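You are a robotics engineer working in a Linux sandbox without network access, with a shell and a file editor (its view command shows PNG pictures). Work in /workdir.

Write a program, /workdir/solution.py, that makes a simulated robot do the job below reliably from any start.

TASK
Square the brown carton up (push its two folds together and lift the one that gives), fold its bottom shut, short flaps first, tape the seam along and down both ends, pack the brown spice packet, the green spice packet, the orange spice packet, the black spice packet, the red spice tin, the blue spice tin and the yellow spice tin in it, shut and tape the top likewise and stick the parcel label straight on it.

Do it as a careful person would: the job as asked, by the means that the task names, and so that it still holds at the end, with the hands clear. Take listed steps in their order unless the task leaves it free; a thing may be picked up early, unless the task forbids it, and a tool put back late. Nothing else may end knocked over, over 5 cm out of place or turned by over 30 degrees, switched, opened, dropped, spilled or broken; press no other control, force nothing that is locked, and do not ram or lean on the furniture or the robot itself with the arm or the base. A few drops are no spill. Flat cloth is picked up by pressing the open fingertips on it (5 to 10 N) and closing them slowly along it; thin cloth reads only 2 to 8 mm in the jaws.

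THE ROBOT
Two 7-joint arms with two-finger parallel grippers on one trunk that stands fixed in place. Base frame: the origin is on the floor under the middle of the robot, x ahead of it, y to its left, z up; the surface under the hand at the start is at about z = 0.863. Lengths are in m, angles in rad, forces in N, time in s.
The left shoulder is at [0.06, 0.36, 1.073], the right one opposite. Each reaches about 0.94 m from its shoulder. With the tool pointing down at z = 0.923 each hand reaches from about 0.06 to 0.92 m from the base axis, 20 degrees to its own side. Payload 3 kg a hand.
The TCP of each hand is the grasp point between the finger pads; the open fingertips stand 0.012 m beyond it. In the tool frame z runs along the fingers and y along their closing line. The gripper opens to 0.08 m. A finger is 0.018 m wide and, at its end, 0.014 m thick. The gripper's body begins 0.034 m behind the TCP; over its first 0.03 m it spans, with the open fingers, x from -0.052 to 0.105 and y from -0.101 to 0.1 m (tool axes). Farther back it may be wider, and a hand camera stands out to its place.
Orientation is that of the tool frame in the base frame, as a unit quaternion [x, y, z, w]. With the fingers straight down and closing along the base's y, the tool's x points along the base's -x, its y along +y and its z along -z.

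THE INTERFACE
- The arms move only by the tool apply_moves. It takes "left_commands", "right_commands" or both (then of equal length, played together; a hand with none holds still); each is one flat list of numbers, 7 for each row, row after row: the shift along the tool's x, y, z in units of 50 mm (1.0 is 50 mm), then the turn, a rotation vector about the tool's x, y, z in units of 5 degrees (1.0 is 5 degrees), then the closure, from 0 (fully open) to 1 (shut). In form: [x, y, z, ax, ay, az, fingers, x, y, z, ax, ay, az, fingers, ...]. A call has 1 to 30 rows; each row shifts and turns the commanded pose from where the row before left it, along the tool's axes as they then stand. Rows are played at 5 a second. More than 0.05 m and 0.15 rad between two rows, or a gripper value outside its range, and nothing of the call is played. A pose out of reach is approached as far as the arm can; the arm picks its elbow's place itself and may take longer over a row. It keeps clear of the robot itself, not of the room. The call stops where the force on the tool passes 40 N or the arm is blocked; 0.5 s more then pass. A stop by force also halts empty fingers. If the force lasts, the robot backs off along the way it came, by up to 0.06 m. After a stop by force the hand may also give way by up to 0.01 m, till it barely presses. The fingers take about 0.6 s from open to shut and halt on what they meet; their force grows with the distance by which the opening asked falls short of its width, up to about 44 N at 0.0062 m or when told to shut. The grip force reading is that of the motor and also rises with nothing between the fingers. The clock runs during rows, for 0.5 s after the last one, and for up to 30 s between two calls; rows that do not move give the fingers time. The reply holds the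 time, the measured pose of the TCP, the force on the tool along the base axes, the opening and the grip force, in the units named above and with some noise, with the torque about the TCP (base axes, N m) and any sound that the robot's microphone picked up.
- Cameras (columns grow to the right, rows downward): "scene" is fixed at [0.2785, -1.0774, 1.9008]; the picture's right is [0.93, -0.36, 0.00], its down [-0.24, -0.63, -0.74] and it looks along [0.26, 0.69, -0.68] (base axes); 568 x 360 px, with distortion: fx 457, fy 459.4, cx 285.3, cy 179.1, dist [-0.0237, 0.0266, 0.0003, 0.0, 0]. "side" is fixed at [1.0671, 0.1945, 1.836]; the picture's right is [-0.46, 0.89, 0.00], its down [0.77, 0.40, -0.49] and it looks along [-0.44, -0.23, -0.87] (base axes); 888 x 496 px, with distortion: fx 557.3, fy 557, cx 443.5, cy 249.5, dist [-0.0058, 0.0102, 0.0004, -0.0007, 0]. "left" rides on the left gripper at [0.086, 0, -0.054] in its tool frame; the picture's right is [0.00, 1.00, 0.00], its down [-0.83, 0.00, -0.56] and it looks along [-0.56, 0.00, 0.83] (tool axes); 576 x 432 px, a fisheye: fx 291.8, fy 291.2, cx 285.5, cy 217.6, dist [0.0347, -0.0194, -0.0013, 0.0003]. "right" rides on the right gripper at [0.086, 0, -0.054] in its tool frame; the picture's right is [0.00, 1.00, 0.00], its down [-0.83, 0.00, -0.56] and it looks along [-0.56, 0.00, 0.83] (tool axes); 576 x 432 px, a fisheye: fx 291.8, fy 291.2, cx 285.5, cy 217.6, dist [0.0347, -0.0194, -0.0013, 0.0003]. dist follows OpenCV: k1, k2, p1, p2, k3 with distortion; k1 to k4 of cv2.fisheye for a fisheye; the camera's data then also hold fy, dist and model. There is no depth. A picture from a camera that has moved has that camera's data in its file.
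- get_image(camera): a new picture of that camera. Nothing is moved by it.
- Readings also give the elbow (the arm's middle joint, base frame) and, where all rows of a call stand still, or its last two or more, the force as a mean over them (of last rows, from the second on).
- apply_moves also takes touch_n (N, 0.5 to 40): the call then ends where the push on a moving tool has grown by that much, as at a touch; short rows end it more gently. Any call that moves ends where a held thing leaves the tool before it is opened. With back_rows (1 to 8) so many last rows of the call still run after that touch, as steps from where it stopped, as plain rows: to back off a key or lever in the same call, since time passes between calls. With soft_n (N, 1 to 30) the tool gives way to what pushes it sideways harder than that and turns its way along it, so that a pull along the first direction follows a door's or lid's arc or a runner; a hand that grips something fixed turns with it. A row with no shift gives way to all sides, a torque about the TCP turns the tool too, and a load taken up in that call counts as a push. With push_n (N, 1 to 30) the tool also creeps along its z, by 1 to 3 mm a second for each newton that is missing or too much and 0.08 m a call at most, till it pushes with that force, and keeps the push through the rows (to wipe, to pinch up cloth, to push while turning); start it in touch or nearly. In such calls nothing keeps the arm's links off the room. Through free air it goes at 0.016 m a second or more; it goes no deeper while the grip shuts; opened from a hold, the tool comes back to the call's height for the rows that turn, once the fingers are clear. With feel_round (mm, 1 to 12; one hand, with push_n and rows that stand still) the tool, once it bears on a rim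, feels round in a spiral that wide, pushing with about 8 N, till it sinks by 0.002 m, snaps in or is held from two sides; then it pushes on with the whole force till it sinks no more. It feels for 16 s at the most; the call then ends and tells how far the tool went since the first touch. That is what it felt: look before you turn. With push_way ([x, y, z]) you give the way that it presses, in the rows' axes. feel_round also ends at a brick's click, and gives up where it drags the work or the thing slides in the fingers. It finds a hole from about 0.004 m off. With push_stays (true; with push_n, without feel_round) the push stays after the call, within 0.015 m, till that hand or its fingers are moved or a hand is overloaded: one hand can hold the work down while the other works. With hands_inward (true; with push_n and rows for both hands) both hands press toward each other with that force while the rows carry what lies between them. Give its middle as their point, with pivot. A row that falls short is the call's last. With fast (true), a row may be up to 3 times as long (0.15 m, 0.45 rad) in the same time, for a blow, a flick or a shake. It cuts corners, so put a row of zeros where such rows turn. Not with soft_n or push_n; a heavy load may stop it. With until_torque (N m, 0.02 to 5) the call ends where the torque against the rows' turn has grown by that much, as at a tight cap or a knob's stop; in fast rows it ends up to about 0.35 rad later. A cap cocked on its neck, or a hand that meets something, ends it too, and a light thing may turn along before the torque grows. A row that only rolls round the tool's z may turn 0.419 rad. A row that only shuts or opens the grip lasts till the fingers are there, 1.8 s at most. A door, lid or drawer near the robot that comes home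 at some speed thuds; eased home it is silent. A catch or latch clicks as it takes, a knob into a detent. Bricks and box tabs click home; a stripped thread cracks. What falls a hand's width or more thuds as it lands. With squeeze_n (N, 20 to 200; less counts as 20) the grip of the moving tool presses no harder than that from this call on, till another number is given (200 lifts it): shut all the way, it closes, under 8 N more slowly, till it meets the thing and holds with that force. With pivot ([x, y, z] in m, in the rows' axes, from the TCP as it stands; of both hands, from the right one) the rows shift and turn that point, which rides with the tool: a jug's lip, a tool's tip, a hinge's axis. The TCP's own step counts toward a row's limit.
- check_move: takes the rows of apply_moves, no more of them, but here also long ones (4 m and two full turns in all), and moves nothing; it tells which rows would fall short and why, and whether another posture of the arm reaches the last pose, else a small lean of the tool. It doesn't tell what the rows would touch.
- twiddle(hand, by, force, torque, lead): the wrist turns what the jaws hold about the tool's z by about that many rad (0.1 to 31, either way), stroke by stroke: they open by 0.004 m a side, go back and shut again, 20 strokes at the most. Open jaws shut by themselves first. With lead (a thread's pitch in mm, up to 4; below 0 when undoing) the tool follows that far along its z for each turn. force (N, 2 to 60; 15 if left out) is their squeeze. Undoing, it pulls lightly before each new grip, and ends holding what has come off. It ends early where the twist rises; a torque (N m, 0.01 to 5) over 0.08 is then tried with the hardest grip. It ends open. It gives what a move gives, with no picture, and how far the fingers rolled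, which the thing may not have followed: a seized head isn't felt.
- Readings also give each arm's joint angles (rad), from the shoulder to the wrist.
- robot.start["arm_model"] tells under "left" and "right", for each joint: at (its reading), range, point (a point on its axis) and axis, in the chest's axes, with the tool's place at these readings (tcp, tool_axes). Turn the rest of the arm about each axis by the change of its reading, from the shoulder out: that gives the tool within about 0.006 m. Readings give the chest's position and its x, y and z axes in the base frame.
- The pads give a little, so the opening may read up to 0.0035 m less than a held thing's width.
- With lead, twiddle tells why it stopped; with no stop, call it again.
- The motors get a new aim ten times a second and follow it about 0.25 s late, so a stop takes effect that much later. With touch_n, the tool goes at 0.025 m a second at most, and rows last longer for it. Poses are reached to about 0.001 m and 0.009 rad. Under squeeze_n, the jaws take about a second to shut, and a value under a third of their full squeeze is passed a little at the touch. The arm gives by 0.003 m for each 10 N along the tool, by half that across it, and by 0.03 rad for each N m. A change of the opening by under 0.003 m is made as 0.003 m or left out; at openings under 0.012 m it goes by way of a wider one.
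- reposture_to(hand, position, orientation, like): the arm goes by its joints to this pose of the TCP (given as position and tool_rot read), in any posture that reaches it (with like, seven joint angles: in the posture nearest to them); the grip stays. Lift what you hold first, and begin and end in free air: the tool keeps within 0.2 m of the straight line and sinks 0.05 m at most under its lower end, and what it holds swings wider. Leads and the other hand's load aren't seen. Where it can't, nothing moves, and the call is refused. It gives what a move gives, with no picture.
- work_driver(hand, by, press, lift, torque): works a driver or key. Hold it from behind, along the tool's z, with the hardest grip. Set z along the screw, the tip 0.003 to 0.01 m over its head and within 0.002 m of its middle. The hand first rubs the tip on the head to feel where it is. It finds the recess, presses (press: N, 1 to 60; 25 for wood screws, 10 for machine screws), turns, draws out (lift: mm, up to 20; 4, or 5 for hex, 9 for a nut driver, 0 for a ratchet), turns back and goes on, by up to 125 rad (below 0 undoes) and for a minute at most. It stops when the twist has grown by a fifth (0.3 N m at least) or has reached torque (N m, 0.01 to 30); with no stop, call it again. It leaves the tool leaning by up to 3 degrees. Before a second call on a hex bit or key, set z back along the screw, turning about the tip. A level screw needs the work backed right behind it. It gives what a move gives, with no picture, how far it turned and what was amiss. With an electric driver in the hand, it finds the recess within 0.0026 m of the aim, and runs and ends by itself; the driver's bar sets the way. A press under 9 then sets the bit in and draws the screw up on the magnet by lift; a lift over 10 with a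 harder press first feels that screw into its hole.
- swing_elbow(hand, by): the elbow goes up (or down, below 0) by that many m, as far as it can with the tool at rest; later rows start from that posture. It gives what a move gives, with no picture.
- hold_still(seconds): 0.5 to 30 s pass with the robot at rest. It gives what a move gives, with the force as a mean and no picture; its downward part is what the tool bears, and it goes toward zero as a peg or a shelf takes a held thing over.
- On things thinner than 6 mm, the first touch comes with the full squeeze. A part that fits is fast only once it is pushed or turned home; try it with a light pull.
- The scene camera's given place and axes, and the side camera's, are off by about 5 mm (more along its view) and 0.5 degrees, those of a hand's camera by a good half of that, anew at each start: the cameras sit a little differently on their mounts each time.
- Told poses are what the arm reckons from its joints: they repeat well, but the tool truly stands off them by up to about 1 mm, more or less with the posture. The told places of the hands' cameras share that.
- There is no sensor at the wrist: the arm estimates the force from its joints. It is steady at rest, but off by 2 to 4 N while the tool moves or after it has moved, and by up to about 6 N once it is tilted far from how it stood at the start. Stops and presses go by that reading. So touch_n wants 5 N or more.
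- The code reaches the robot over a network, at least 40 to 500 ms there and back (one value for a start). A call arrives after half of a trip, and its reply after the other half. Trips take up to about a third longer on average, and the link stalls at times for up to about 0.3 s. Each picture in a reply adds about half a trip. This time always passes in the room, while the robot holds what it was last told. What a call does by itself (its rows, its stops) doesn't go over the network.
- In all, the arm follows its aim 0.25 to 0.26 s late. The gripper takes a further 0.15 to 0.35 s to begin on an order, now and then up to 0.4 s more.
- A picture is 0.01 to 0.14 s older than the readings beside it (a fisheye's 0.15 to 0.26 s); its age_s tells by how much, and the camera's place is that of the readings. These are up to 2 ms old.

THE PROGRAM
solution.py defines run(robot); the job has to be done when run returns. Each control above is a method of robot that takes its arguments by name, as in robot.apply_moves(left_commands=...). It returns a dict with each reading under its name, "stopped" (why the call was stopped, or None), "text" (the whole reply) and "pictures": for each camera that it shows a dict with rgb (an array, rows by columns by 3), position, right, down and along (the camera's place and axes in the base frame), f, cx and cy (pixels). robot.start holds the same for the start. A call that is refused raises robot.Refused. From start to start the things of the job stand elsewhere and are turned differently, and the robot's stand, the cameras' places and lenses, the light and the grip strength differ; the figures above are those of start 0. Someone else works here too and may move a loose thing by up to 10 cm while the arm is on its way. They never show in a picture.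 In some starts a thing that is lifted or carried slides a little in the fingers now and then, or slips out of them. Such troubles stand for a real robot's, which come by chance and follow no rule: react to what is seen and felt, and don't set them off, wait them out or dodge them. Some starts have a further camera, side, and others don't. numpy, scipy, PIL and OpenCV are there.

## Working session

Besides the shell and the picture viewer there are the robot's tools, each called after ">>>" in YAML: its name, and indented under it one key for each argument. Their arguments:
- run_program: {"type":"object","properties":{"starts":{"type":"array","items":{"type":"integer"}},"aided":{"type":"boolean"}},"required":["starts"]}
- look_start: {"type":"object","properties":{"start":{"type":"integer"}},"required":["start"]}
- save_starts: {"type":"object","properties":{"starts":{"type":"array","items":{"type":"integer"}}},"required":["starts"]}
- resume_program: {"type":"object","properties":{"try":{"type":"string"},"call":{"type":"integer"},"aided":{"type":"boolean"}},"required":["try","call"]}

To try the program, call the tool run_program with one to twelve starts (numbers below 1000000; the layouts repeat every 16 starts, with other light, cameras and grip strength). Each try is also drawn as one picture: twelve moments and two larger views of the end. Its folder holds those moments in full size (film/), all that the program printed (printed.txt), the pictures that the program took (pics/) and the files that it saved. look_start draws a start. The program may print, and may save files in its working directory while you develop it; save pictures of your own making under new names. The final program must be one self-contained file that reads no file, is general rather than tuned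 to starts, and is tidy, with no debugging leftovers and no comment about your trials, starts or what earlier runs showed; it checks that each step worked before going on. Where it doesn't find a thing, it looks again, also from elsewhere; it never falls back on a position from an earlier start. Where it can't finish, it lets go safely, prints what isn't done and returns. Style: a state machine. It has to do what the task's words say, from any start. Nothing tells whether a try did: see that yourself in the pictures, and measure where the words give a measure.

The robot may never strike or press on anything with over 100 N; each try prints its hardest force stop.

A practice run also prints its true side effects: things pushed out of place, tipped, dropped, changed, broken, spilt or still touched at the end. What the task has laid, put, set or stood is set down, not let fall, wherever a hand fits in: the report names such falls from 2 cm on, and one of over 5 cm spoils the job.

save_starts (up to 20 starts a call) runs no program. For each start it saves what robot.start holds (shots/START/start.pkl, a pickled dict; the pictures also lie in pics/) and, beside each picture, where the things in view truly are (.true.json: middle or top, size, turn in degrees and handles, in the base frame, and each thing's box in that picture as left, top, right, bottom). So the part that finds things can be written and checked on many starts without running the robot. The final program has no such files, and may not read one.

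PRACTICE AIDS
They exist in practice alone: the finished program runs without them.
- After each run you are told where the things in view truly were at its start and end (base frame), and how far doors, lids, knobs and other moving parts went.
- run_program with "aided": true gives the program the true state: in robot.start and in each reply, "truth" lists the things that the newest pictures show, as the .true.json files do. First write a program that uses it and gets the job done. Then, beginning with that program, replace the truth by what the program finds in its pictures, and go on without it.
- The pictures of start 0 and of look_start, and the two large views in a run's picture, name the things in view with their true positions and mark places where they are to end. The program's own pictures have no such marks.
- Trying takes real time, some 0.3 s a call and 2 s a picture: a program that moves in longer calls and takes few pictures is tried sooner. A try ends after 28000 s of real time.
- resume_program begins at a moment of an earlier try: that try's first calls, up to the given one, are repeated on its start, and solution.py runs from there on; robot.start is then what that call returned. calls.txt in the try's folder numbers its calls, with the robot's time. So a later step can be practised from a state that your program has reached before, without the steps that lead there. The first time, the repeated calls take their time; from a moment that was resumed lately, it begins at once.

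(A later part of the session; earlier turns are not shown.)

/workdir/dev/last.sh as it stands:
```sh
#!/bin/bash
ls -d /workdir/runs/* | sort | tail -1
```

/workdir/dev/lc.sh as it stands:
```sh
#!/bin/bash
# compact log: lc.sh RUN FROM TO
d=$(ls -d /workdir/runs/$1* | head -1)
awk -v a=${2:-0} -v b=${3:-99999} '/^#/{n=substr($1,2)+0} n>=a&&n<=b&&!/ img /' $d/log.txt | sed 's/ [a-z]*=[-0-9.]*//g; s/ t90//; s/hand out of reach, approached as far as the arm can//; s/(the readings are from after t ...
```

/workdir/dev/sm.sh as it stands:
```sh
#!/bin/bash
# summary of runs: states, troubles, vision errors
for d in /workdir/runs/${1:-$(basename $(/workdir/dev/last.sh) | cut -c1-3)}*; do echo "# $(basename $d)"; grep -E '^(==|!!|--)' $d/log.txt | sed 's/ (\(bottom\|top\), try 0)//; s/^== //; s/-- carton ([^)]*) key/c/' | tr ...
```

>>> run_program:
  starts: [64,65,66,67,68,69,70,71]

```text
start 64: the program ran to its end; ended at 1106 s after 468 calls; force stops 0; side effects: none; picture: runs/097_start64/film.png
truly, at the start (base frame, m): brown carton middle [0.641, -0.033, 0.865], turned -95.0 degrees; spice packet middle [0.612, 0.194, 0.882], turned -136.0 degrees; brown carton inside top [0.596, -0.029, 0.951], turned -95.0 degrees; spice packet middle [0.784, 0.318, 0.882], turned 28.0 degrees; spice packet middle [0.708, 0.173, 0.882], turned -159.0 degrees; spice packet middle [0.617, 0.358, 0.882], turned 15.0 degrees; spice tin middle [0.496, 0.38, 0.882], turned 55.0 degrees; spice tin middle [0.414, 0.138, 0.882], turned 64.0 degrees; spice tin middle [0.442, 0.253, 0.882], turned -59.0 degrees; parcel label middle [0.662, -0.548, 0.938], turned -79.0 degrees; brown carton back wall middle [0.626, -0.202, 0.875], turned to 178.0 degrees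 (shut 90.0, open 0.0); brown carton back top flap middle [0.719, -0.21, 0.875], turned to 0.0 degrees (shut 90.0, open 0.0); brown carton right wall middle [0.623, -0.237, 0.868], turned to 2.0 degrees (shut 90.0, open 0.0); brown carton back bottom flap middle [0.532, -0.194, 0.875], turned to 0.0 degrees (shut 90.0, open 0.0); brown carton right top flap middle [0.712, -0.245, 0.868], turned to -0.0 degrees (shut 90.0, open 0.0); brown carton right bottom flap middle [0.533, -0.229, 0.868], turned to -0.0 degrees (shut 90.0, open 0.0)
truly, at the end (base frame, m): brown carton middle [0.53, -0.069, 0.915], turned 176.0 degrees; spice packet middle [0.624, 0.056, 0.889], turned -71.0 degrees; brown carton inside top [0.536, 0.018, 0.871], turned 176.0 degrees; spice packet middle [0.445, 0.071, 0.889], turned 78.0 degrees; spice packet middle [0.491, 0.063, 0.889], turned -101.0 degrees; spice packet middle [0.553, 0.056, 0.887], turned 85.0 degrees; spice tin middle [0.625, -0.013, 0.89], turned 7.0 degrees; spice tin middle [0.442, -0.006, 0.89], turned 45.0 degrees; spice tin middle [0.534, -0.01, 0.886], turned -87.0 degrees; parcel label middle [0.529, -0.024, 0.968], turned -94.0 degrees; red tape gun middle [0.734, -0.396, 0.892], turned 4.0 degrees; label feeder middle [0.688, -0.542, 0.9], turned -79.0 degrees; brown carton back top flap middle [0.538, 0.062, 0.966], turned to 90.2 degrees (shut 90.0, open 0.0); brown carton right top flap middle [0.457, 0.024, 0.962], turned to 90.0 degrees (shut 90.0, open 0.0); brown carton back wall middle [0.541, 0.105, 0.915], turned to 90.7 degrees (shut 90.0, open 0.0); brown carton left top flap middle [0.614, 0.012, 0.962], turned to 90.0 degrees (shut 90.0, open 0.0)
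truly, parts that move: brown carton back wall turns from 90 (shut) to 0 (open) degrees: 178 at the start, 90.2 to 178 on the way, 90.7 at the end; brown carton back top flap turns from 90 (shut) to 0 (open) degrees: 0 at the start, 0 to 90.3 on the way, 90.2 at the end; brown carton right wall turns from 90 (shut) to 0 (open) degrees: 2 at the start, 2 to 131.7 on the way, 89.3 at the end; brown carton back bottom flap turns from 90 (shut) to 0 (open) degrees: 0 at the start, -0.4 to 90.3 on the way, 90 at the end; brown carton right top flap turns from 90 (shut) to 0 (open) degrees: -0 at the start, -0.2 to 120.7 on the way, 90 at the end; brown carton right bottom flap turns from 90 (shut) to 0 (open) degrees: -0 at the start, -1.1 to 119.4 on the way, 89.7 at the end; brown carton left bottom flap turns from 90 (shut) to 0 (open) degrees: 0 at the start, -0.3 to 118.9 on the way, 89.7 at the end; brown carton left wall turns from 90 (shut) to 0 (open) degrees: 2 at the start, 2 to 131.7 on the way, 89.3 at the end

start 65: the program ran to its end; ended at 1114 s after 484 calls; force stops 0; side effects: none; picture: runs/097_start65/film.png
truly, at the start (base frame, m): brown carton middle [0.629, -0.116, 0.865], turned -58.0 degrees; spice packet middle [0.874, 0.287, 0.882], turned -166.0 degrees; brown carton inside top [0.591, -0.14, 0.951], turned -58.0 degrees; spice packet middle [0.425, 0.051, 0.882], turned 24.0 degrees; spice packet middle [0.657, 0.184, 0.882], turned -171.0 degrees; spice packet middle [0.781, 0.154, 0.882], turned -98.0 degrees; spice tin middle [0.608, 0.086, 0.882], turned -100.0 degrees; spice tin middle [0.618, 0.306, 0.882], turned 50.0 degrees; spice tin middle [0.467, 0.267, 0.882], turned -22.0 degrees; parcel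 label middle [0.767, -0.65, 0.938], turned -81.0 degrees; brown carton front bottom flap middle [0.549, -0.166, 0.865], turned to 0.0 degrees (shut 90.0, open 0.0); brown carton left bottom flap middle [0.534, -0.134, 0.872], turned to 0.0 degrees (shut 90.0, open 0.0); brown carton back bottom flap middle [0.639, -0.31, 0.875], turned to 0.0 degrees (shut 90.0, open 0.0); brown carton left wall middle [0.61, -0.087, 0.872], turned to 2.0 degrees (shut 90.0, open 0.0); brown carton back wall middle [0.719, -0.261, 0.875], turned to 178.0 degrees (shut 90.0, open 0.0); brown carton right bottom flap middle [0.661, -0.338, 0.868], turned to -0.0 degrees (shut 90.0, open 0.0)
truly, at the end (base frame, m): brown carton middle [0.537, -0.066, 0.915], turned 176.0 degrees; spice packet middle [0.636, 0.054, 0.889], turned 95.0 degrees; brown carton inside top [0.543, 0.02, 0.871], turned 176.0 degrees; spice packet middle [0.45, 0.071, 0.889], turned -102.0 degrees; spice packet middle [0.495, 0.064, 0.889], turned 79.0 degrees; spice packet middle [0.558, 0.057, 0.887], turned 86.0 degrees; spice tin middle [0.63, -0.017, 0.89], turned -126.0 degrees; spice tin middle [0.452, -0.003, 0.89], turned 8.0 degrees; spice tin middle [0.543, -0.009, 0.886], turned -53.0 degrees; parcel label middle [0.538, -0.02, 0.968], turned -94.0 degrees; red tape gun middle [0.562, -0.504, 0.892], turned 3.0 degrees; brown carton back top flap middle [0.542, 0.064, 0.966], turned to 90.2 degrees (shut 90.0, open 0.0); brown carton right top flap middle [0.462, 0.027, 0.962], turned to 90.0 degrees (shut 90.0, open 0.0); brown carton back wall middle [0.545, 0.107, 0.915], turned to 91.4 degrees (shut 90.0, open 0.0); brown carton left top flap middle [0.619, 0.015, 0.962], turned to 90.0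 degrees (shut 90.0, open 0.0); brown carton front top flap middle [0.54, -0.023, 0.966], turned to 90.2 degrees (shut 90.0, open 0.0)
truly, parts that move: brown carton front bottom flap turns from 90 (shut) to 0 (open) degrees: 0 at the start, 0 to 90.3 on the way, 90 at the end; brown carton left bottom flap turns from 90 (shut) to 0 (open) degrees: 0 at the start, -0.3 to 119.9 on the way, 89.7 at the end; brown carton back bottom flap turns from 90 (shut) to 0 (open) degrees: 0 at the start, -1.1 to 90.3 on the way, 90 at the end; brown carton left wall turns from 90 (shut) to 0 (open) degrees: 2 at the start, 2 to 132.3 on the way, 88.6 at the end; brown carton back wall turns from 90 (shut) to 0 (open) degrees: 178 at the start, 47.7 to 178 on the way, 91.4 at the end; brown carton right bottom flap turns from 90 (shut) to 0 (open) degrees: -0 at the start, -0.9 to 117.8 on the way, 89.7 at the end; brown carton right wall turns from 90 (shut) to 0 (open) degrees: 2 at the start, 2 to 132.3 on the way, 88.6 at the end; brown carton back top flap turns from 90 (shut) to 0 (open) degrees: 0 at the start, 0 to 90.3 on the way, 90.2 at the end

start 66: the program ran to its end; ended at 141 s after 79 calls; force stops 0; side effects: none; picture: runs/097_start66/film.png
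truly, at the start (base frame, m): brown carton middle [0.689, -0.019, 0.865], turned -90.0 degrees; spice packet middle [0.726, 0.163, 0.882], turned -81.0 degrees; brown carton inside top [0.644, -0.019, 0.951], turned -90.0 degrees; spice packet middle [0.905, 0.152, 0.882], turned -33.0 degrees; spice packet middle [0.818, 0.232, 0.882], turned -5.0 degrees; spice packet middle [0.631, 0.358, 0.882], turned -154.0 degrees; spice tin middle [0.589, 0.224, 0.882], turned 125.0 degrees; spice tin middle [0.443, 0.212, 0.882], turned -155.0 degrees; spice tin middle [0.667, 0.278, 0.882], turned -15.0 degrees; parcel label middle [0.746, -0.591, 0.938], turned -89.0 degrees; brown carton back bottom flap middle [0.596, -0.19, 0.875], turned to 0.0 degrees (shut 90.0, open 0.0); brown carton back wall middle [0.69, -0.189, 0.875], turned to 178.0 degrees (shut 90.0, open 0.0); brown carton front bottom flap middle [0.595, -0.02, 0.865], turned to 0.0 degrees (shut 90.0, open 0.0); brown carton left bottom flap middle [0.598, 0.015, 0.872], turned to 0.0 degrees (shut 90.0, open 0.0); brown carton back top flap middle [0.784, -0.188, 0.875], turned to 0.0 degrees (shut 90.0, open 0.0); red tape gun middle [0.644, -0.414, 0.892], turned 9.0 degrees
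truly, at the end (base frame, m): brown carton middle [0.689, -0.019, 0.865], turned -90.0 degrees; spice packet middle [0.726, 0.163, 0.882], turned -81.0 degrees; brown carton inside top [0.644, -0.019, 0.951], turned -90.0 degrees; spice packet middle [0.993, 0.186, 0.882], turned -28.0 degrees; spice packet middle [0.818, 0.232, 0.882], turned -5.0 degrees; spice packet middle [0.631, 0.358, 0.882], turned -154.0 degrees; spice tin middle [0.589, 0.224, 0.882], turned 125.0 degrees; spice tin middle [0.443, 0.212, 0.882], turned -155.0 degrees; spice tin middle [0.667, 0.278, 0.882], turned -15.0 degrees; parcel label middle [0.746, -0.591, 0.938], turned -89.0 degrees; brown carton left wall middle [0.688, 0.016, 0.872], turned to 2.0 degrees (shut 90.0, open 0.0)
truly, parts that move: brown carton back bottom flap turns from 90 (shut) to 0 (open) degrees: 0 at the start, 0 to 0 on the way, 0 at the end; brown carton back wall turns from 90 (shut) to 0 (open) degrees: 178 at the start, 178 to 178 on the way, 178 at the end; brown carton front bottom flap turns from 90 (shut) to 0 (open) degrees: 0 at the start, 0 to 0 on the way, 0 at the end; brown carton left bottom flap turns from 90 (shut) to 0 (open) degrees: 0 at the start, 0 to 0 on the way, 0 at the end; brown carton back top flap turns from 90 (shut) to 0 (open) degrees: 0 at the start, 0 to 0 on the way, 0 at the end; brown carton left wall turns from 90 (shut) to 0 (open) degrees: 2 at the start, 2 to 2 on the way, 2 at the end; brown carton left top flap turns from 90 (shut) to 0 (open) degrees: 0 at the start, 0 to 0 on the way, 0 at the end; brown carton right bottom flap turns from 90 (shut) to 0 (open) degrees: -0 at the start, -0 to -0 on the way, -0 at the end
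clear: not where it was: green
clear: there is no room to shift: green
clear: there is no room to shift: green
clear: there is no room to shift: green
clear: there is no room to shift: green
clear: there is no room to shift: green
clear: there is no room to shift: green
clear: there is no room to shift: green
Not done: the step 'clear' (bottom, 0 items packed) and all that follows it.

start 67: the program ran to its end; ended at 1194 s after 543 calls; force stops 0; side effects: none; picture: runs/097_start67/film.png
truly, at the start (base frame, m): brown carton middle [0.559, -0.065, 0.865], turned -160.0 degrees; spice packet middle [0.725, 0.085, 0.882], turned -144.0 degrees; brown carton inside top [0.544, -0.023, 0.951], turned -160.0 degrees; spice packet middle [0.529, 0.157, 0.882], turned -87.0 degrees; spice packet middle [0.482, 0.28, 0.882], turned 118.0 degrees; spice packet middle [0.761, 0.348, 0.882], turned 143.0 degrees; spice tin middle [0.496, 0.448, 0.882], turned -153.0 degrees; spice tin middle [0.625, 0.27, 0.882], turned -81.0 degrees; spice tin middle [0.645, 0.346, 0.882], turned 117.0 degrees; parcel label middle [0.698, -0.513, 0.938], turned -82.0 degrees; brown carton front top flap middle [0.592, -0.153, 0.865], turned to 0.0 degrees (shut 90.0, open 0.0); brown carton back top flap middle [0.432, -0.211, 0.875], turned to 0.0 degrees (shut 90.0, open 0.0); brown carton left top flap middle [0.623, -0.137, 0.872], turned to 0.0 degrees (shut 90.0, open 0.0); brown carton back wall middle [0.4, -0.123, 0.875], turned to 178.0 degrees (shut 90.0, open 0.0); brown carton left wall middle [0.592, -0.053, 0.872], turned to 2.0 degrees (shut 90.0, open 0.0); brown carton right top flap middle [0.398, -0.219, 0.868], turned to -0.0 degrees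 (shut 90.0, open 0.0)
truly, at the end (base frame, m): brown carton middle [0.532, -0.067, 0.915], turned 176.0 degrees; spice packet middle [0.63, 0.057, 0.889], turned 102.0 degrees; brown carton inside top [0.538, 0.02, 0.871], turned 176.0 degrees; spice packet middle [0.447, 0.068, 0.889], turned 80.0 degrees; spice packet middle [0.492, 0.063, 0.889], turned -100.0 degrees; spice tin middle [0.627, -0.018, 0.89], turned 142.0 degrees; spice tin middle [0.449, -0.007, 0.89], turned -128.0 degrees; spice tin middle [0.539, -0.008, 0.886], turned 74.0 degrees; parcel label middle [0.534, -0.021, 0.968], turned -95.0 degrees; red tape gun middle [0.603, -0.338, 0.892], turned 11.0 degrees; label feeder middle [0.724, -0.51, 0.9], turned -82.0 degrees; brown carton back top flap middle [0.541, 0.063, 0.966], turned to 90.2 degrees (shut 90.0, open 0.0); brown carton right top flap middle [0.46, 0.025, 0.962], turned to 90.0 degrees (shut 90.0, open 0.0); brown carton back wall middle [0.544, 0.106, 0.915], turned to 90.3 degrees (shut 90.0, open 0.0); brown carton left top flap middle [0.617, 0.014, 0.962], turned to 90.0 degrees (shut 90.0, open 0.0); brown carton front top flap middle [0.535, -0.024, 0.966], turned to 90.2 degrees (shut 90.0, open 0.0)
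truly, parts that move: brown carton front top flap turns from 90 (shut) to 0 (open) degrees: 0 at the start, 0 to 90.3 on the way, 90.2 at the end; brown carton back top flap turns from 90 (shut) to 0 (open) degrees: 0 at the start, 0 to 90.3 on the way, 90.2 at the end; brown carton left top flap turns from 90 (shut) to 0 (open) degrees: 0 at the start, -1.5 to 118.2 on the way, 90 at the end; brown carton back wall turns from 90 (shut) to 0 (open) degrees: 178 at the start, 90.2 to 178 on the way, 90.3 at the end; brown carton left wall turns from 90 (shut) to 0 (open) degrees: 2 at the start, 2 to 131.1 on the way, 89.7 at the end; brown carton right top flap turns from 90 (shut) to 0 (open) degrees: -0 at the start, -0.1 to 121 on the way, 90 at the end; brown carton right wall turns from 90 (shut) to 0 (open) degrees: 2 at the start, 2 to 131.1 on the way, 89.7 at the end; brown carton left bottom flap turns from 90 (shut) to 0 (open) degrees: 0 at the start, -0.6 to 118.7 on the way, 89.7 at the end
pack: the held thing has slipped out
pack: not where it was: orange
pack: the held thing has slipped out

start 68: the program ran to its end; ended at 1049 s after 470 calls; force stops 0; side effects: none; picture: runs/097_start68/film.png
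truly, at the start (base frame, m): brown carton middle [0.627, -0.018, 0.865], turned -91.0 degrees; spice packet middle [0.581, 0.194, 0.882], turned -63.0 degrees; brown carton inside top [0.582, -0.017, 0.951], turned -91.0 degrees; spice packet middle [0.528, 0.305, 0.882], turned 166.0 degrees; spice packet middle [0.74, 0.237, 0.882], turned -49.0 degrees; spice packet middle [0.834, 0.336, 0.882], turned 168.0 degrees; spice tin middle [0.498, 0.204, 0.882], turned 84.0 degrees; spice tin middle [0.397, 0.052, 0.882], turned -33.0 degrees; spice tin middle [0.434, 0.32, 0.882], turned -63.0 degrees; parcel label middle [0.683, -0.546, 0.938], turned -93.0 degrees; brown carton back wall middle [0.624, -0.187, 0.875], turned to 178.0 degrees (shut 90.0, open 0.0); brown carton back top flap middle [0.718, -0.189, 0.875], turned to 0.0 degrees (shut 90.0, open 0.0); brown carton back bottom flap middle [0.53, -0.186, 0.875], turned to 0.0 degrees (shut 90.0, open 0.0); brown carton left wall middle [0.628, 0.018, 0.872], turned to 2.0 degrees (shut 90.0, open 0.0); brown carton front top flap middle [0.721, -0.019, 0.865], turned to 0.0 degrees (shut 90.0, open 0.0); brown carton right top flap middle [0.713, -0.224, 0.868], turned to -0.0 degrees (shut 90.0, open 0.0)
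truly, at the end (base frame, m): brown carton middle [0.532, -0.069, 0.915], turned 175.0 degrees; spice packet middle [0.628, 0.054, 0.889], turned 106.0 degrees; brown carton inside top [0.539, 0.018, 0.871], turned 175.0 degrees; spice packet middle [0.448, 0.067, 0.889], turned -103.0 degrees; spice packet middle [0.492, 0.059, 0.889], turned 79.0 degrees; spice packet middle [0.555, 0.055, 0.887], turned -95.0 degrees; spice tin middle [0.627, -0.022, 0.89], turned 52.0 degrees; spice tin middle [0.447, -0.002, 0.89], turned -39.0 degrees; spice tin middle [0.537, -0.011, 0.886], turned -100.0 degrees; parcel label middle [0.531, -0.021, 0.968], turned -95.0 degrees; red tape gun middle [0.533, -0.391, 0.892], turned 13.0 degrees; label feeder middle [0.709, -0.547, 0.9], turned -93.0 degrees; brown carton back top flap middle [0.54, 0.062, 0.966], turned to 90.2 degrees (shut 90.0, open 0.0); brown carton right top flap middle [0.459, 0.026, 0.962], turned to 90.0 degrees (shut 90.0, open 0.0); brown carton back wall middle [0.544, 0.105, 0.915], turned to 91.2 degrees (shut 90.0, open 0.0); brown carton left top flap middle [0.616, 0.01, 0.962], turned to 90.0 degrees (shut 90.0, open 0.0)
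truly, parts that move: brown carton back wall turns from 90 (shut) to 0 (open) degrees: 178 at the start, 90.4 to 178 on the way, 91.2 at the end; brown carton back top flap turns from 90 (shut) to 0 (open) degrees: 0 at the start, 0 to 90.3 on the way, 90.2 at the end; brown carton back bottom flap turns from 90 (shut) to 0 (open) degrees: 0 at the start, -0.4 to 90.3 on the way, 90 at the end; brown carton left wall turns from 90 (shut) to 0 (open) degrees: 2 at the start, 2 to 131.5 on the way, 88.8 at the end; brown carton front top flap turns from 90 (shut) to 0 (open) degrees: 0 at the start, 0 to 90.3 on the way, 90.2 at the end; brown carton right top flap turns from 90 (shut) to 0 (open) degrees: -0 at the start, -0.3 to 116 on the way, 90 at the end; brown carton left bottom flap turns from 90 (shut) to 0 (open) degrees: 0 at the start, -0.4 to 119.8 on the way, 89.7 at the end; brown carton left top flap turns from 90 (shut) to 0 (open) degrees: 0 at the start, -1.5 to 118.9 on the way, 90 at the end
clear: not where it was: brown

start 69: the program ran to its end; ended at 1016 s after 458 calls; force stops 0; side effects: none; picture: runs/097_start69/film.png
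truly, at the start (base frame, m): brown carton middle [0.532, -0.01, 0.865], turned 174.0 degrees; spice packet middle [0.539, 0.234, 0.882], turned -160.0 degrees; brown carton inside top [0.536, 0.034, 0.951], turned 174.0 degrees; spice packet middle [0.582, 0.367, 0.882], turned -21.0 degrees; spice packet middle [0.8, 0.203, 0.882], turned -88.0 degrees; spice packet middle [0.773, 0.385, 0.882], turned 91.0 degrees; spice tin middle [0.456, 0.321, 0.882], turned -41.0 degrees; spice tin middle [0.442, 0.208, 0.882], turned -125.0 degrees; spice tin middle [0.651, 0.256, 0.882], turned 77.0 degrees; parcel label middle [0.687, -0.543, 0.938], turned -96.0 degrees; brown carton left top flap middle [0.558, -0.103, 0.872], turned to 0.0 degrees (shut 90.0, open 0.0); brown carton front top flap middle [0.522, -0.104, 0.865], turned to 0.0 degrees (shut 90.0, open 0.0); brown carton left wall middle [0.567, -0.014, 0.872], turned to 2.0 degrees (shut 90.0, open 0.0); brown carton back bottom flap middle [0.372, 0.1, 0.875], turned to 0.0 degrees (shut 90.0, open 0.0); brown carton right bottom flap middle [0.337, 0.1, 0.868], turned to -0.0 degrees (shut 90.0, open 0.0); carton leaflet middle [0.9, -0.082, 0.996], turned -98.0 degrees
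truly, at the end (base frame, m): brown carton middle [0.533, -0.063, 0.915], turned 174.0 degrees; spice packet middle [0.632, 0.058, 0.889], turned -80.0 degrees; brown carton inside top [0.542, 0.023, 0.871], turned 174.0 degrees; spice packet middle [0.45, 0.077, 0.889], turned 79.0 degrees; spice packet middle [0.495, 0.071, 0.889], turned 79.0 degrees; spice packet middle [0.556, 0.062, 0.887], turned -97.0 degrees; spice tin middle [0.627, -0.015, 0.89], turned -85.0 degrees; spice tin middle [0.445, 0.007, 0.89], turned -152.0 degrees; spice tin middle [0.536, -0.004, 0.886], turned 31.0 degrees; parcel label middle [0.531, -0.015, 0.968], turned -96.0 degrees; red tape gun middle [0.573, -0.419, 0.892], turned 1.0 degrees; label feeder middle [0.713, -0.546, 0.9], turned -96.0 degrees; brown carton back top flap middle [0.541, 0.067, 0.966], turned to 90.2 degrees (shut 90.0, open 0.0); brown carton right top flap middle [0.461, 0.034, 0.962], turned to 90.0 degrees (shut 90.0, open 0.0); brown carton back wall middle [0.546, 0.11, 0.915], turned to 92.3 degrees (shut 90.0, open 0.0); brown carton left top flap middle [0.617, 0.013, 0.962], turned to 90.0 degrees (shut 90.0, open 0.0)
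truly, parts that move: brown carton left top flap turns from 90 (shut) to 0 (open) degrees: 0 at the start, -1.5 to 118.3 on the way, 90 at the end; brown carton front top flap turns from 90 (shut) to 0 (open) degrees: 0 at the start, 0 to 90.3 on the way, 90.2 at the end; brown carton left wall turns from 90 (shut) to 0 (open) degrees: 2 at the start, 2 to 131.1 on the way, 87.7 at the end; brown carton back bottom flap turns from 90 (shut) to 0 (open) degrees: 0 at the start, -0.7 to 90.3 on the way, 90 at the end; brown carton right bottom flap turns from 90 (shut) to 0 (open) degrees: -0 at the start, -2.3 to 116.6 on the way, 89.7 at the end; brown carton front bottom flap turns from 90 (shut) to 0 (open) degrees: 0 at the start, 0 to 90.3 on the way, 90 at the end; brown carton left bottom flap turns from 90 (shut) to 0 (open) degrees: 0 at the start, 0 to 124.3 on the way, 89.7 at the end; brown carton back wall turns from 90 (shut) to 0 (open) degrees: 178 at the start, 90.9 to 178 on the way, 92.3 at the end
pack: not where it was: yellow

start 70: the program ran to its end; ended at 1493 s after 685 calls; force stops 1, the hardest at 40 N; side effects: none; picture: runs/097_start70/film.png
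truly, at the start (base frame, m): brown carton middle [0.635, -0.093, 0.865], turned -168.0 degrees; spice packet middle [0.708, 0.224, 0.882], turned -28.0 degrees; brown carton inside top [0.626, -0.049, 0.951], turned -168.0 degrees; spice packet middle [0.566, 0.283, 0.882], turned 103.0 degrees; spice packet middle [0.859, 0.293, 0.882], turned -109.0 degrees; spice packet middle [0.709, 0.305, 0.882], turned -5.0 degrees; spice tin middle [0.523, 0.145, 0.882], turned 130.0 degrees; spice tin middle [0.701, 0.403, 0.882], turned -22.0 degrees; spice tin middle [0.463, 0.252, 0.882], turned -148.0 degrees; parcel label middle [0.7, -0.567, 0.938], turned -86.0 degrees; brown carton back top flap middle [0.488, -0.22, 0.875], turned to 0.0 degrees (shut 90.0, open 0.0); brown carton back wall middle [0.469, -0.128, 0.875], turned to 178.0 degrees (shut 90.0, open 0.0); brown carton front top flap middle [0.655, -0.185, 0.865], turned to 0.0 degrees (shut 90.0, open 0.0); brown carton left top flap middle [0.688, -0.174, 0.872], turned to 0.0 degrees (shut 90.0, open 0.0); brown carton right top flap middle [0.453, -0.223, 0.868], turned to -0.0 degrees (shut 90.0, open 0.0); brown carton left wall middle [0.67, -0.086, 0.872], turned to 2.0 degrees (shut 90.0, open 0.0)
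truly, at the end (base frame, m): brown carton middle [0.533, -0.071, 0.915], turned 176.0 degrees; spice packet middle [0.629, 0.054, 0.889], turned -75.0 degrees; brown carton inside top [0.539, 0.015, 0.871], turned 176.0 degrees; spice packet middle [0.449, 0.066, 0.889], turned -102.0 degrees; spice packet middle [0.495, 0.06, 0.889], turned -102.0 degrees; spice packet middle [0.557, 0.053, 0.887], turned 86.0 degrees; spice tin middle [0.627, -0.019, 0.89], turned 97.0 degrees; spice tin middle [0.45, -0.007, 0.89], turned -83.0 degrees; spice tin middle [0.543, -0.014, 0.886], turned 179.0 degrees; parcel label middle [0.533, -0.026, 0.968], turned -94.0 degrees; red tape gun middle [0.585, -0.378, 0.892], turned 15.0 degrees; label feeder middle [0.726, -0.565, 0.9], turned -86.0 degrees; brown carton back top flap middle [0.542, 0.059, 0.966], turned to 90.2 degrees (shut 90.0, open 0.0); brown carton right top flap middle [0.46, 0.021, 0.962], turned to 90.0 degrees (shut 90.0, open 0.0); brown carton back wall middle [0.545, 0.102, 0.915], turned to 90.2 degrees (shut 90.0, open 0.0); brown carton left top flap middle [0.617, 0.01, 0.962], turned to 90.0 degrees (shut 90.0, open 0.0)
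truly, parts that move: brown carton back top flap turns from 90 (shut) to 0 (open) degrees: 0 at the start, 0 to 90.3 on the way, 90.2 at the end; brown carton back wall turns from 90 (shut) to 0 (open) degrees: 178 at the start, 90 to 178 on the way, 90.2 at the end; brown carton front top flap turns from 90 (shut) to 0 (open) degrees: 0 at the start, 0 to 90.3 on the way, 90.2 at the end; brown carton left top flap turns from 90 (shut) to 0 (open) degrees: 0 at the start, -1.5 to 119.9 on the way, 90 at the end; brown carton right top flap turns from 90 (shut) to 0 (open) degrees: -0 at the start, -0.2 to 118.1 on the way, 90 at the end; brown carton left wall turns from 90 (shut) to 0 (open) degrees: 2 at the start, 2 to 131.4 on the way, 89.8 at the end; brown carton left bottom flap turns from 90 (shut) to 0 (open) degrees: 0 at the start, 0 to 117.5 on the way, 89.7 at the end; brown carton front bottom flap turns from 90 (shut) to 0 (open) degrees: 0 at the start, 0 to 90.3 on the way, 90 at the end
tape: the tape has gaps
tape: the tape has gaps
tape: stopped in row 19 (left hand): the force on the tool passed its limit at 40 N (the readings are from after the stop); the commanded pose is now the measured one
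tape: the tape has gaps

start 71: the program ran to its end; ended at 1068 s after 462 calls; force stops 0; side effects: none; picture: runs/097_start71/film.png
truly, at the start (base frame, m): brown carton middle [0.656, 0.046, 0.865], turned -88.0 degrees; spice packet middle [0.707, 0.297, 0.882], turned -91.0 degrees; brown carton inside top [0.611, 0.045, 0.951], turned -88.0 degrees; spice packet middle [0.894, 0.273, 0.882], turned 27.0 degrees; spice packet middle [0.767, 0.421, 0.882], turned 178.0 degrees; spice packet middle [0.664, 0.414, 0.882], turned -151.0 degrees; spice tin middle [0.626, 0.216, 0.882], turned 27.0 degrees; spice tin middle [0.478, 0.198, 0.882], turned 113.0 degrees; spice tin middle [0.567, 0.301, 0.882], turned 73.0 degrees; parcel label middle [0.785, -0.483, 0.938], turned -97.0 degrees; brown carton back bottom flap middle [0.568, -0.127, 0.875], turned to 0.0 degrees (shut 90.0, open 0.0); brown carton back wall middle [0.662, -0.123, 0.875], turned to 178.0 degrees (shut 90.0, open 0.0); brown carton right bottom flap middle [0.573, -0.162, 0.868], turned to -0.0 degrees (shut 90.0, open 0.0); brown carton right wall middle [0.663, -0.159, 0.868], turned to 2.0 degrees (shut 90.0, open 0.0); brown carton back top flap middle [0.755, -0.12, 0.875], turned to 0.0 degrees (shut 90.0, open 0.0); brown carton front bottom flap middle [0.562, 0.043, 0.865], turned to 0.0 degrees (shut 90.0, open 0.0)
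truly, at the end (base frame, m): brown carton middle [0.532, -0.07, 0.915], turned 175.0 degrees; spice packet middle [0.63, 0.05, 0.889], turned 102.0 degrees; brown carton inside top [0.54, 0.017, 0.871], turned 175.0 degrees; spice packet middle [0.494, 0.063, 0.889], turned -103.0 degrees; spice packet middle [0.556, 0.055, 0.887], turned -95.0 degrees; spice tin middle [0.626, -0.014, 0.89], turned -14.0 degrees; spice tin middle [0.448, -0.006, 0.89], turned 96.0 degrees; spice tin middle [0.538, -0.012, 0.886], turned 32.0 degrees; parcel label middle [0.533, -0.022, 0.968], turned -95.0 degrees; red tape gun middle [0.648, -0.314, 0.892], turned 10.0 degrees; brown carton back top flap middle [0.541, 0.061, 0.966], turned to 90.2 degrees (shut 90.0, open 0.0); label feeder middle [0.811, -0.486, 0.9], turned -97.0 degrees; brown carton right top flap middle [0.46, 0.024, 0.962], turned to 90.0 degrees (shut 90.0, open 0.0); brown carton back wall middle [0.544, 0.104, 0.915], turned to 91.0 degrees (shut 90.0, open 0.0); brown carton left top flap middle [0.616, 0.009, 0.962], turned to 90.0 degrees (shut 90.0, open 0.0); brown carton front top flap middle [0.536, -0.027, 0.966], turned to 90.2 degrees (shut 90.0, open 0.0)
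truly, parts that move: brown carton back bottom flap turns from 90 (shut) to 0 (open) degrees: 0 at the start, -0.4 to 90.3 on the way, 90 at the end; brown carton back wall turns from 90 (shut) to 0 (open) degrees: 178 at the start, 90.4 to 178 on the way, 91 at the end; brown carton right bottom flap turns from 90 (shut) to 0 (open) degrees: -0 at the start, -1.3 to 119.5 on the way, 89.7 at the end; brown carton right wall turns from 90 (shut) to 0 (open) degrees: 2 at the start, 2 to 131.4 on the way, 89 at the end; brown carton back top flap turns from 90 (shut) to 0 (open) degrees: 0 at the start, 0 to 90.3 on the way, 90.2 at the end; brown carton front bottom flap turns from 90 (shut) to 0 (open) degrees: 0 at the start, -0.1 to 90.3 on the way, 90 at the end; brown carton left bottom flap turns from 90 (shut) to 0 (open) degrees: 0 at the start, -1 to 119.6 on the way, 89.7 at the end; brown carton left top flap turns from 90 (shut) to 0 (open) degrees: 0 at the start, -1.5 to 119.6 on the way, 90 at the end
clear: not where it was: green
```

```bash
cd /workdir; W=170 dev/lc.sh 097_start66 0 26; W=2500 dev/sm.sh 097_start70
```

```text
== survey (bottom, try 0) @0
#1 t2 L(0.466,0.240,1.253) F(0.8,0.4,-0.2) o0.0799 R(0.466,-0.279,1.253) F(-1.6,-0.7,-0.3) o0.0799 
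#4 t6 L(0.707,0.200,1.239) F(-0.2,0.3,-0.4) o0.0799 R(0.661,-0.400,1.230) F(1.4,-0.1,-0.9) o0.0799 
#7 t10 L(0.536,0.284,1.223) F(0.1,2.1,-0.9) o0.0799 R(0.536,-0.344,1.223) F(-0.8,-1.1,-1.3) o0.0799 
.. found 
== clear (bottom, try 0) @9
#10 t28 L(0.858,0.166,0.962) F(0.1,-0.6,1.9) o0.0630 
.. green moved (-11,-9,4) score 0.00
!! clear: not where it was: green
#13 t32 L(0.843,0.167,0.999) F(0.9,-0.7,-0.5) o0.0779 
#14 t34 R(0.535,-0.338,1.262) F(-0.5,-0.5,-0.9) o0.0799 
#15 t35 L(0.843,0.167,1.142) F(0.4,0.3,-0.1) o0.0779 
#16 t36 R(0.535,-0.338,1.262) F(-0.3,0.2,-0.4) o0.0799 
== clear (bottom, try 1) @16
#17 t43 L(0.466,0.240,1.253) F(0.6,2.3,-0.5) o0.0779 
#19 t46 L(0.707,0.200,1.239) F(-0.3,0.7,0.0) o0.0779 
.. found 
!! clear: there is no room to shift: green
#22 t51 L(0.706,0.200,1.280) F(1.6,1.6,-0.9) o0.0779 
#23 t53 R(0.534,-0.332,1.301) F(1.0,0.0,-0.6) o0.0799 
#24 t54 L(0.706,0.200,1.279) F(1.9,1.6,-0.7) o0.0779 
#25 t55 R(0.534,-0.332,1.301) F(0.9,0.3,-0.5) o0.0799 
== clear (bottom, try 2) @25
#26 t58 L(0.466,0.238,1.252) F(0.2,1.2,-0.4) o0.0779 
# 097_start70
survey @0;clear @9;clear @19;clear @30;slide @30;c 0 ;c 0 ;clear @42;slide @42;c 0 ;c 0 ;clear @52;square @52;c 0 ;c 77 ;stand @69;c 77 ;c 0 ;place @84;c 0 ;fold @94;c 50 ;tape @112;c 90 ;-- tape 14 15 22 21 34 30 31 31 31 31 33 33 33 34 34 38;flip @154;c 0 ;place @168;c 0 ;pack @177;pack @213;pack @243;pack @267;pack @286;pack @316;pack @346;pack @365;place @365;c 0 ;c 0 ;fold @377;c 50 ;tape @395;c 90 ;-- tape 11 13 0 0 31 26 29 30 32 32 32 32 33 32 30 38;!! tape: the tape has gaps;tape (top, try 1) @441;c 90 ;c 90 ;-- tape 11 13 0 0 31 26 29 31 31 32 32 33 33 32 31 36;c 90 ;-- tape 11 13 0 0 31 26 29 30 31 32 33 32 33 32 30 37;!! tape: the tape has gaps;tape (top, try 2) @494;c 90 ;c 90 ;-- tape 11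 13 0 0 32 26 28 30 32 33 32 32 33 32 31 36;!! tape: stopped in row 19 (left hand): the force on the tool passed its limit at 40 N (the readings are from after the stop); the commanded pose is now the measured one;tape (top, try 3) @538;c 90 ;c 90 ;-- tape 11 14 0 0 33 27 29 30 31 33 33 33 33 33 31 38;c 90 ;-- tape 10 12 0 0 31 26 29 30 31 32 33 33 33 32 31 36;!! tape: the tape has gaps;tape (top, try 4) @591;c 90 ;c 90 ;-- tape 12 12 0 0 31 27 29 30 32 32 33 32 33 33 31 37;c 90 ;-- tape 11 11 18 16 31 26 29 30 32 32 32 32 33 32 30 37;label @639;c 90 ;smooth @658;c 90 ;tidy @671;end @685;

tape: the tape has gaps
tape: stopped in row 19 (left hand): the force on the tool passed its limit at 40 N (the readings are from after the stop); the commanded pose is now the measured one
tape: the tape has gaps
```

View /workdir/runs/097_start66/film.png

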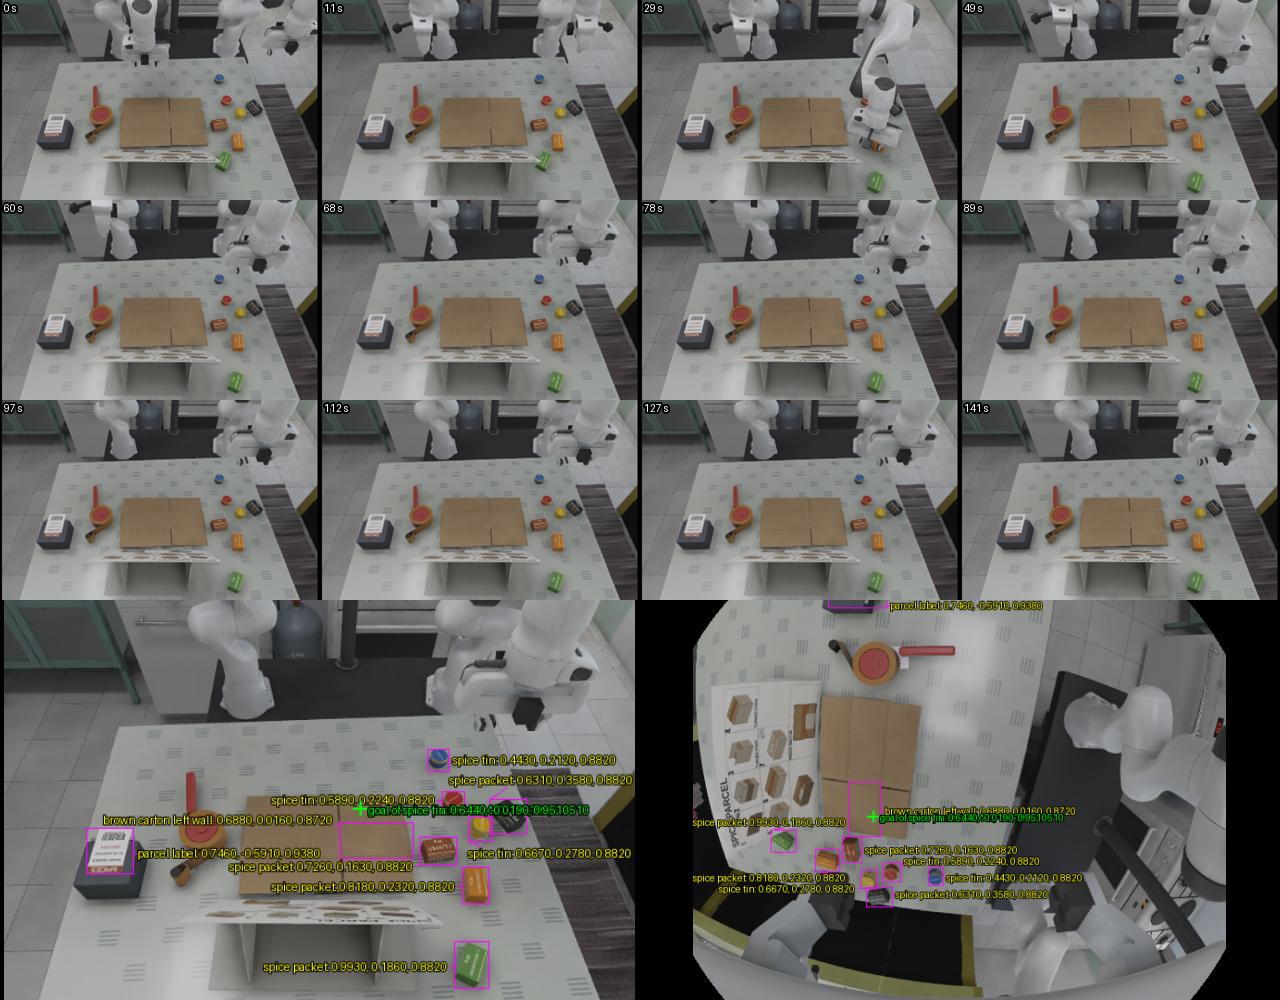

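```bash
cd /workdir && W=150 dev/lc.sh 097_start70 406 432; echo ...; W=150 dev/lc.sh 097_start70 470 482;  echo ...; W=150 dev/lc.sh 097_start70 520 530; echo ...; W=150 dev/lc.sh 097_start70 620 632; grep -- '-- carton' runs/097_start70/log.txt | tail -16 | cut -c1-50 | tr '\n' ';'
```

```text
#406 t856 R(0.550,-0.403,0.948) F(0.6,-1.5,0.5) o0.0500 
.. gun moved (0,1,0) score 0.86
#408 t860 R(0.551,-0.403,0.888) F(1.3,-1.2,2.4) o0.0500 
#409 t862 R(0.570,-0.398,0.888) F(-1.8,-1.4,1.8) o0.0277 
#410 t864 R(0.570,-0.398,0.888) F(-1.7,-1.1,2.7) o0.0221 
#411 t866 R(0.569,-0.398,0.988) F(-0.2,-0.6,-3.4) o0.0221 
#412 t872 R(0.735,0.007,1.071) F(0.6,-0.5,-2.3) o0.0221 
#413 t874 R(0.736,0.008,1.071) F(1.2,-1.2,-2.5) o0.0221 
#414 t880 R(0.713,0.010,1.139) F(1.9,-0.4,-2.8) o0.0227 heard: rip, snap, rip, rip
#415 t882 R(0.619,0.017,1.153) F(1.4,-0.5,3.1) o0.0221 heard: rip
#416 t883 R(0.619,0.017,1.153) F(0.7,-0.4,5.7) o0.0221 
#417 t884 R(0.619,0.017,1.153) F(0.0,0.3,7.9) o0.0221 
#418 t885 R(0.619,0.017,1.153) F(0.2,0.3,7.8) o0.0221 
#419 t886 R(0.619,0.017,1.153) F(-0.3,0.3,9.7) o0.0221 
#420 t889 R(0.552,0.021,1.152) F(3.2,-1.4,7.6) o0.0223 heard: rip
#421 t893 L(0.513,0.081,0.982) F(0.9,2.3,1.7) o0.0796 
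#422 t895 L(0.513,0.081,0.981) F(-3.0,2.0,18.1) o0.0796 
#423 t897 R(0.463,0.026,1.097) F(1.3,-1.9,5.1) o0.0225 
#424 1 R(0.307,0.037,1.096) F(0.8,-1.8,3.8) o0.0227 heard: rip, rip, rip
#425 4 R(0.276,0.039,1.079) F(1.1,-1.6,-1.4) o0.0221 
#426 7 R(0.290,0.038,1.027) F(-3.1,-0.2,-1.4) o0.0233 
#427 9 R(0.258,0.041,1.147) F(1.0,-0.1,-4.9) o0.0233 
#428 t911 L(0.521,0.200,1.083) F(0.0,1.3,-1.7) o0.0798 
#429 t916 R(0.461,-0.247,1.028) F(1.0,-0.4,-1.6) o0.0233 heard: snap
#430 t921 R(0.565,-0.400,0.948) F(0.3,0.0,-3.1) o0.0223 
#431 t922 R(0.566,-0.400,0.948) F(-0.4,-0.5,-3.9) o0.0223 
#432 t924 R(0.566,-0.400,0.890) F(0.7,-1.5,0.3) o0.0221 
...
#470 t1002 R(0.618,0.015,1.153) F(0.0,-1.0,10.6) o0.0221 
#471 t1004 R(0.618,0.015,1.153) F(0.0,-1.0,10.7) o0.0221 
#472 t1005 R(0.618,0.015,1.153) F(-0.3,-1.1,12.7) o0.0221 
#473 t1007 R(0.551,0.019,1.151) F(2.5,-1.4,7.8) o0.0223 heard: rip
#474 t1011 L(0.512,0.079,0.982) F(-2.3,4.1,5.8) o0.0800 
#475 t1014 L(0.512,0.079,0.982) F(-3.1,2.1,17.8) o0.0800 
#476 t1015 R(0.462,0.024,1.096) F(1.9,0.0,4.0) o0.0227 
#477 t1019 R(0.306,0.034,1.096) F(1.8,-1.7,3.1) o0.0227 heard: rip, rip, rip
#478 t1022 R(0.274,0.036,1.078) F(0.8,-1.7,-2.8) o0.0221 
#479 t1025 R(0.290,0.035,1.027) F(-1.0,-0.5,-2.3) o0.0233 
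#480 t1028 R(0.258,0.038,1.147) F(1.3,-1.3,-3.6) o0.0233 
#481 t1029 L(0.521,0.198,1.085) F(0.8,1.1,-1.5) o0.0798 
#482 t1034 R(0.463,-0.249,1.028) F(1.9,-0.2,-2.3) o0.0233 heard: snap
...
#520 t1117 R(0.713,0.010,1.139) F(2.3,-0.3,-4.2) o0.0227 heard: rip, snap, rip, rip
#521 t1119 R(0.619,0.016,1.153) F(-0.3,-1.7,1.8) o0.0221 heard: rip
#522 t1120 R(0.619,0.015,1.153) F(-0.7,-1.4,4.9) o0.0221 
#523 t1122 R(0.619,0.016,1.153) F(-0.2,-0.9,7.0) o0.0221 
#524 t1123 R(0.619,0.016,1.153) F(-0.3,-0.6,7.1) o0.0221 
#525 t1124 R(0.619,0.015,1.153) F(-0.8,-0.7,9.2) o0.0221 
#526 t1126 R(0.552,0.019,1.152) F(3.1,-2.0,7.9) o0.0221 heard: rip
#527 t1131 L(0.514,0.078,0.982) F(0.7,1.2,-1.8) o0.0800 STOP:stopped in row 19 (left hand): the force on the tool passed its limit at 40 N (the readin
!! tape: stopped in row 19 (left hand): the force on the tool passed its limit at 40 N 
#529 t1132 R(0.552,0.019,1.232) F(0.8,-2.0,-4.4) o0.0221 
#530 t1135 R(0.473,-0.251,1.211) F(1.1,-0.9,-2.0) o0.0221 heard: snap
...
#620 t1342 R(0.619,0.016,1.153) F(-0.7,-0.2,7.7) o0.0221 
#621 t1344 R(0.619,0.016,1.152) F(-0.5,-0.4,9.5) o0.0221 
#622 t1345 R(0.619,0.016,1.152) F(-0.9,-0.4,11.3) o0.0221 
#623 t1347 R(0.553,0.019,1.150) F(3.6,-1.7,9.0) o0.0223 heard: rip
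#624 t1351 L(0.515,0.079,0.982) F(0.5,2.2,6.0) o0.0796 
#625 t1354 L(0.515,0.079,0.981) F(-0.8,2.8,17.4) o0.0796 
#626 t1356 R(0.464,0.026,1.095) F(1.6,-1.6,4.5) o0.0227 
#627 t1359 R(0.307,0.036,1.094) F(1.4,-1.1,4.0) o0.0229 heard: rip, rip, rip
#628 t1362 R(0.276,0.039,1.077) F(0.9,-1.3,-1.3) o0.0221 heard: rip
#629 t1365 R(0.291,0.038,1.025) F(-1.2,-1.5,-1.6) o0.0235 heard: rip
#630 t1368 R(0.259,0.040,1.145) F(1.1,-0.9,-1.8) o0.0235 
#631 t1370 L(0.521,0.198,1.084) F(0.6,1.7,-1.2) o0.0800 
#632 t1374 R(0.462,-0.248,1.027) F(0.3,-2.0,-1.3) o0.0235 heard: snap
-- carton (0.539,0.019,175.933,0.613) key 0 ;-- carton (0.540,0.017,176.116,0.572) key 50 ;-- carton (0.540,0.016,176.422,-0.356) key 90 ;-- carton (0.539,0.016,176.562,0.160) key 90 ;-- carton (0.539,0.016,176.365,-0.276) key 90 ;-- carton (0.540,0.016,176.350,-0.422) key 90 ;-- carton (0.540,0.016,176.587,0.166) key 90 ;-- carton (0.540,0.016,176.334,-0.320) key 90 ;-- carton (0.540,0.016,176.476,0.370) key 90 ;-- carton (0.540,0.016,176.323,-0.256) key 90 ;-- carton (0.541,0.015,176.401,-0.287) key 90 ;-- carton (0.541,0.015,176.547,0.245) key 90 ;-- carton (0.541,0.015,176.350,-0.374) key 90 ;-- carton (0.541,0.015,176.355,-0.425) key 90 ;-- carton (0.539,0.015,176.227,0.324) key 90 ;-- carton (0.539,0.015,176.194,0.291) key 90 ;
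```

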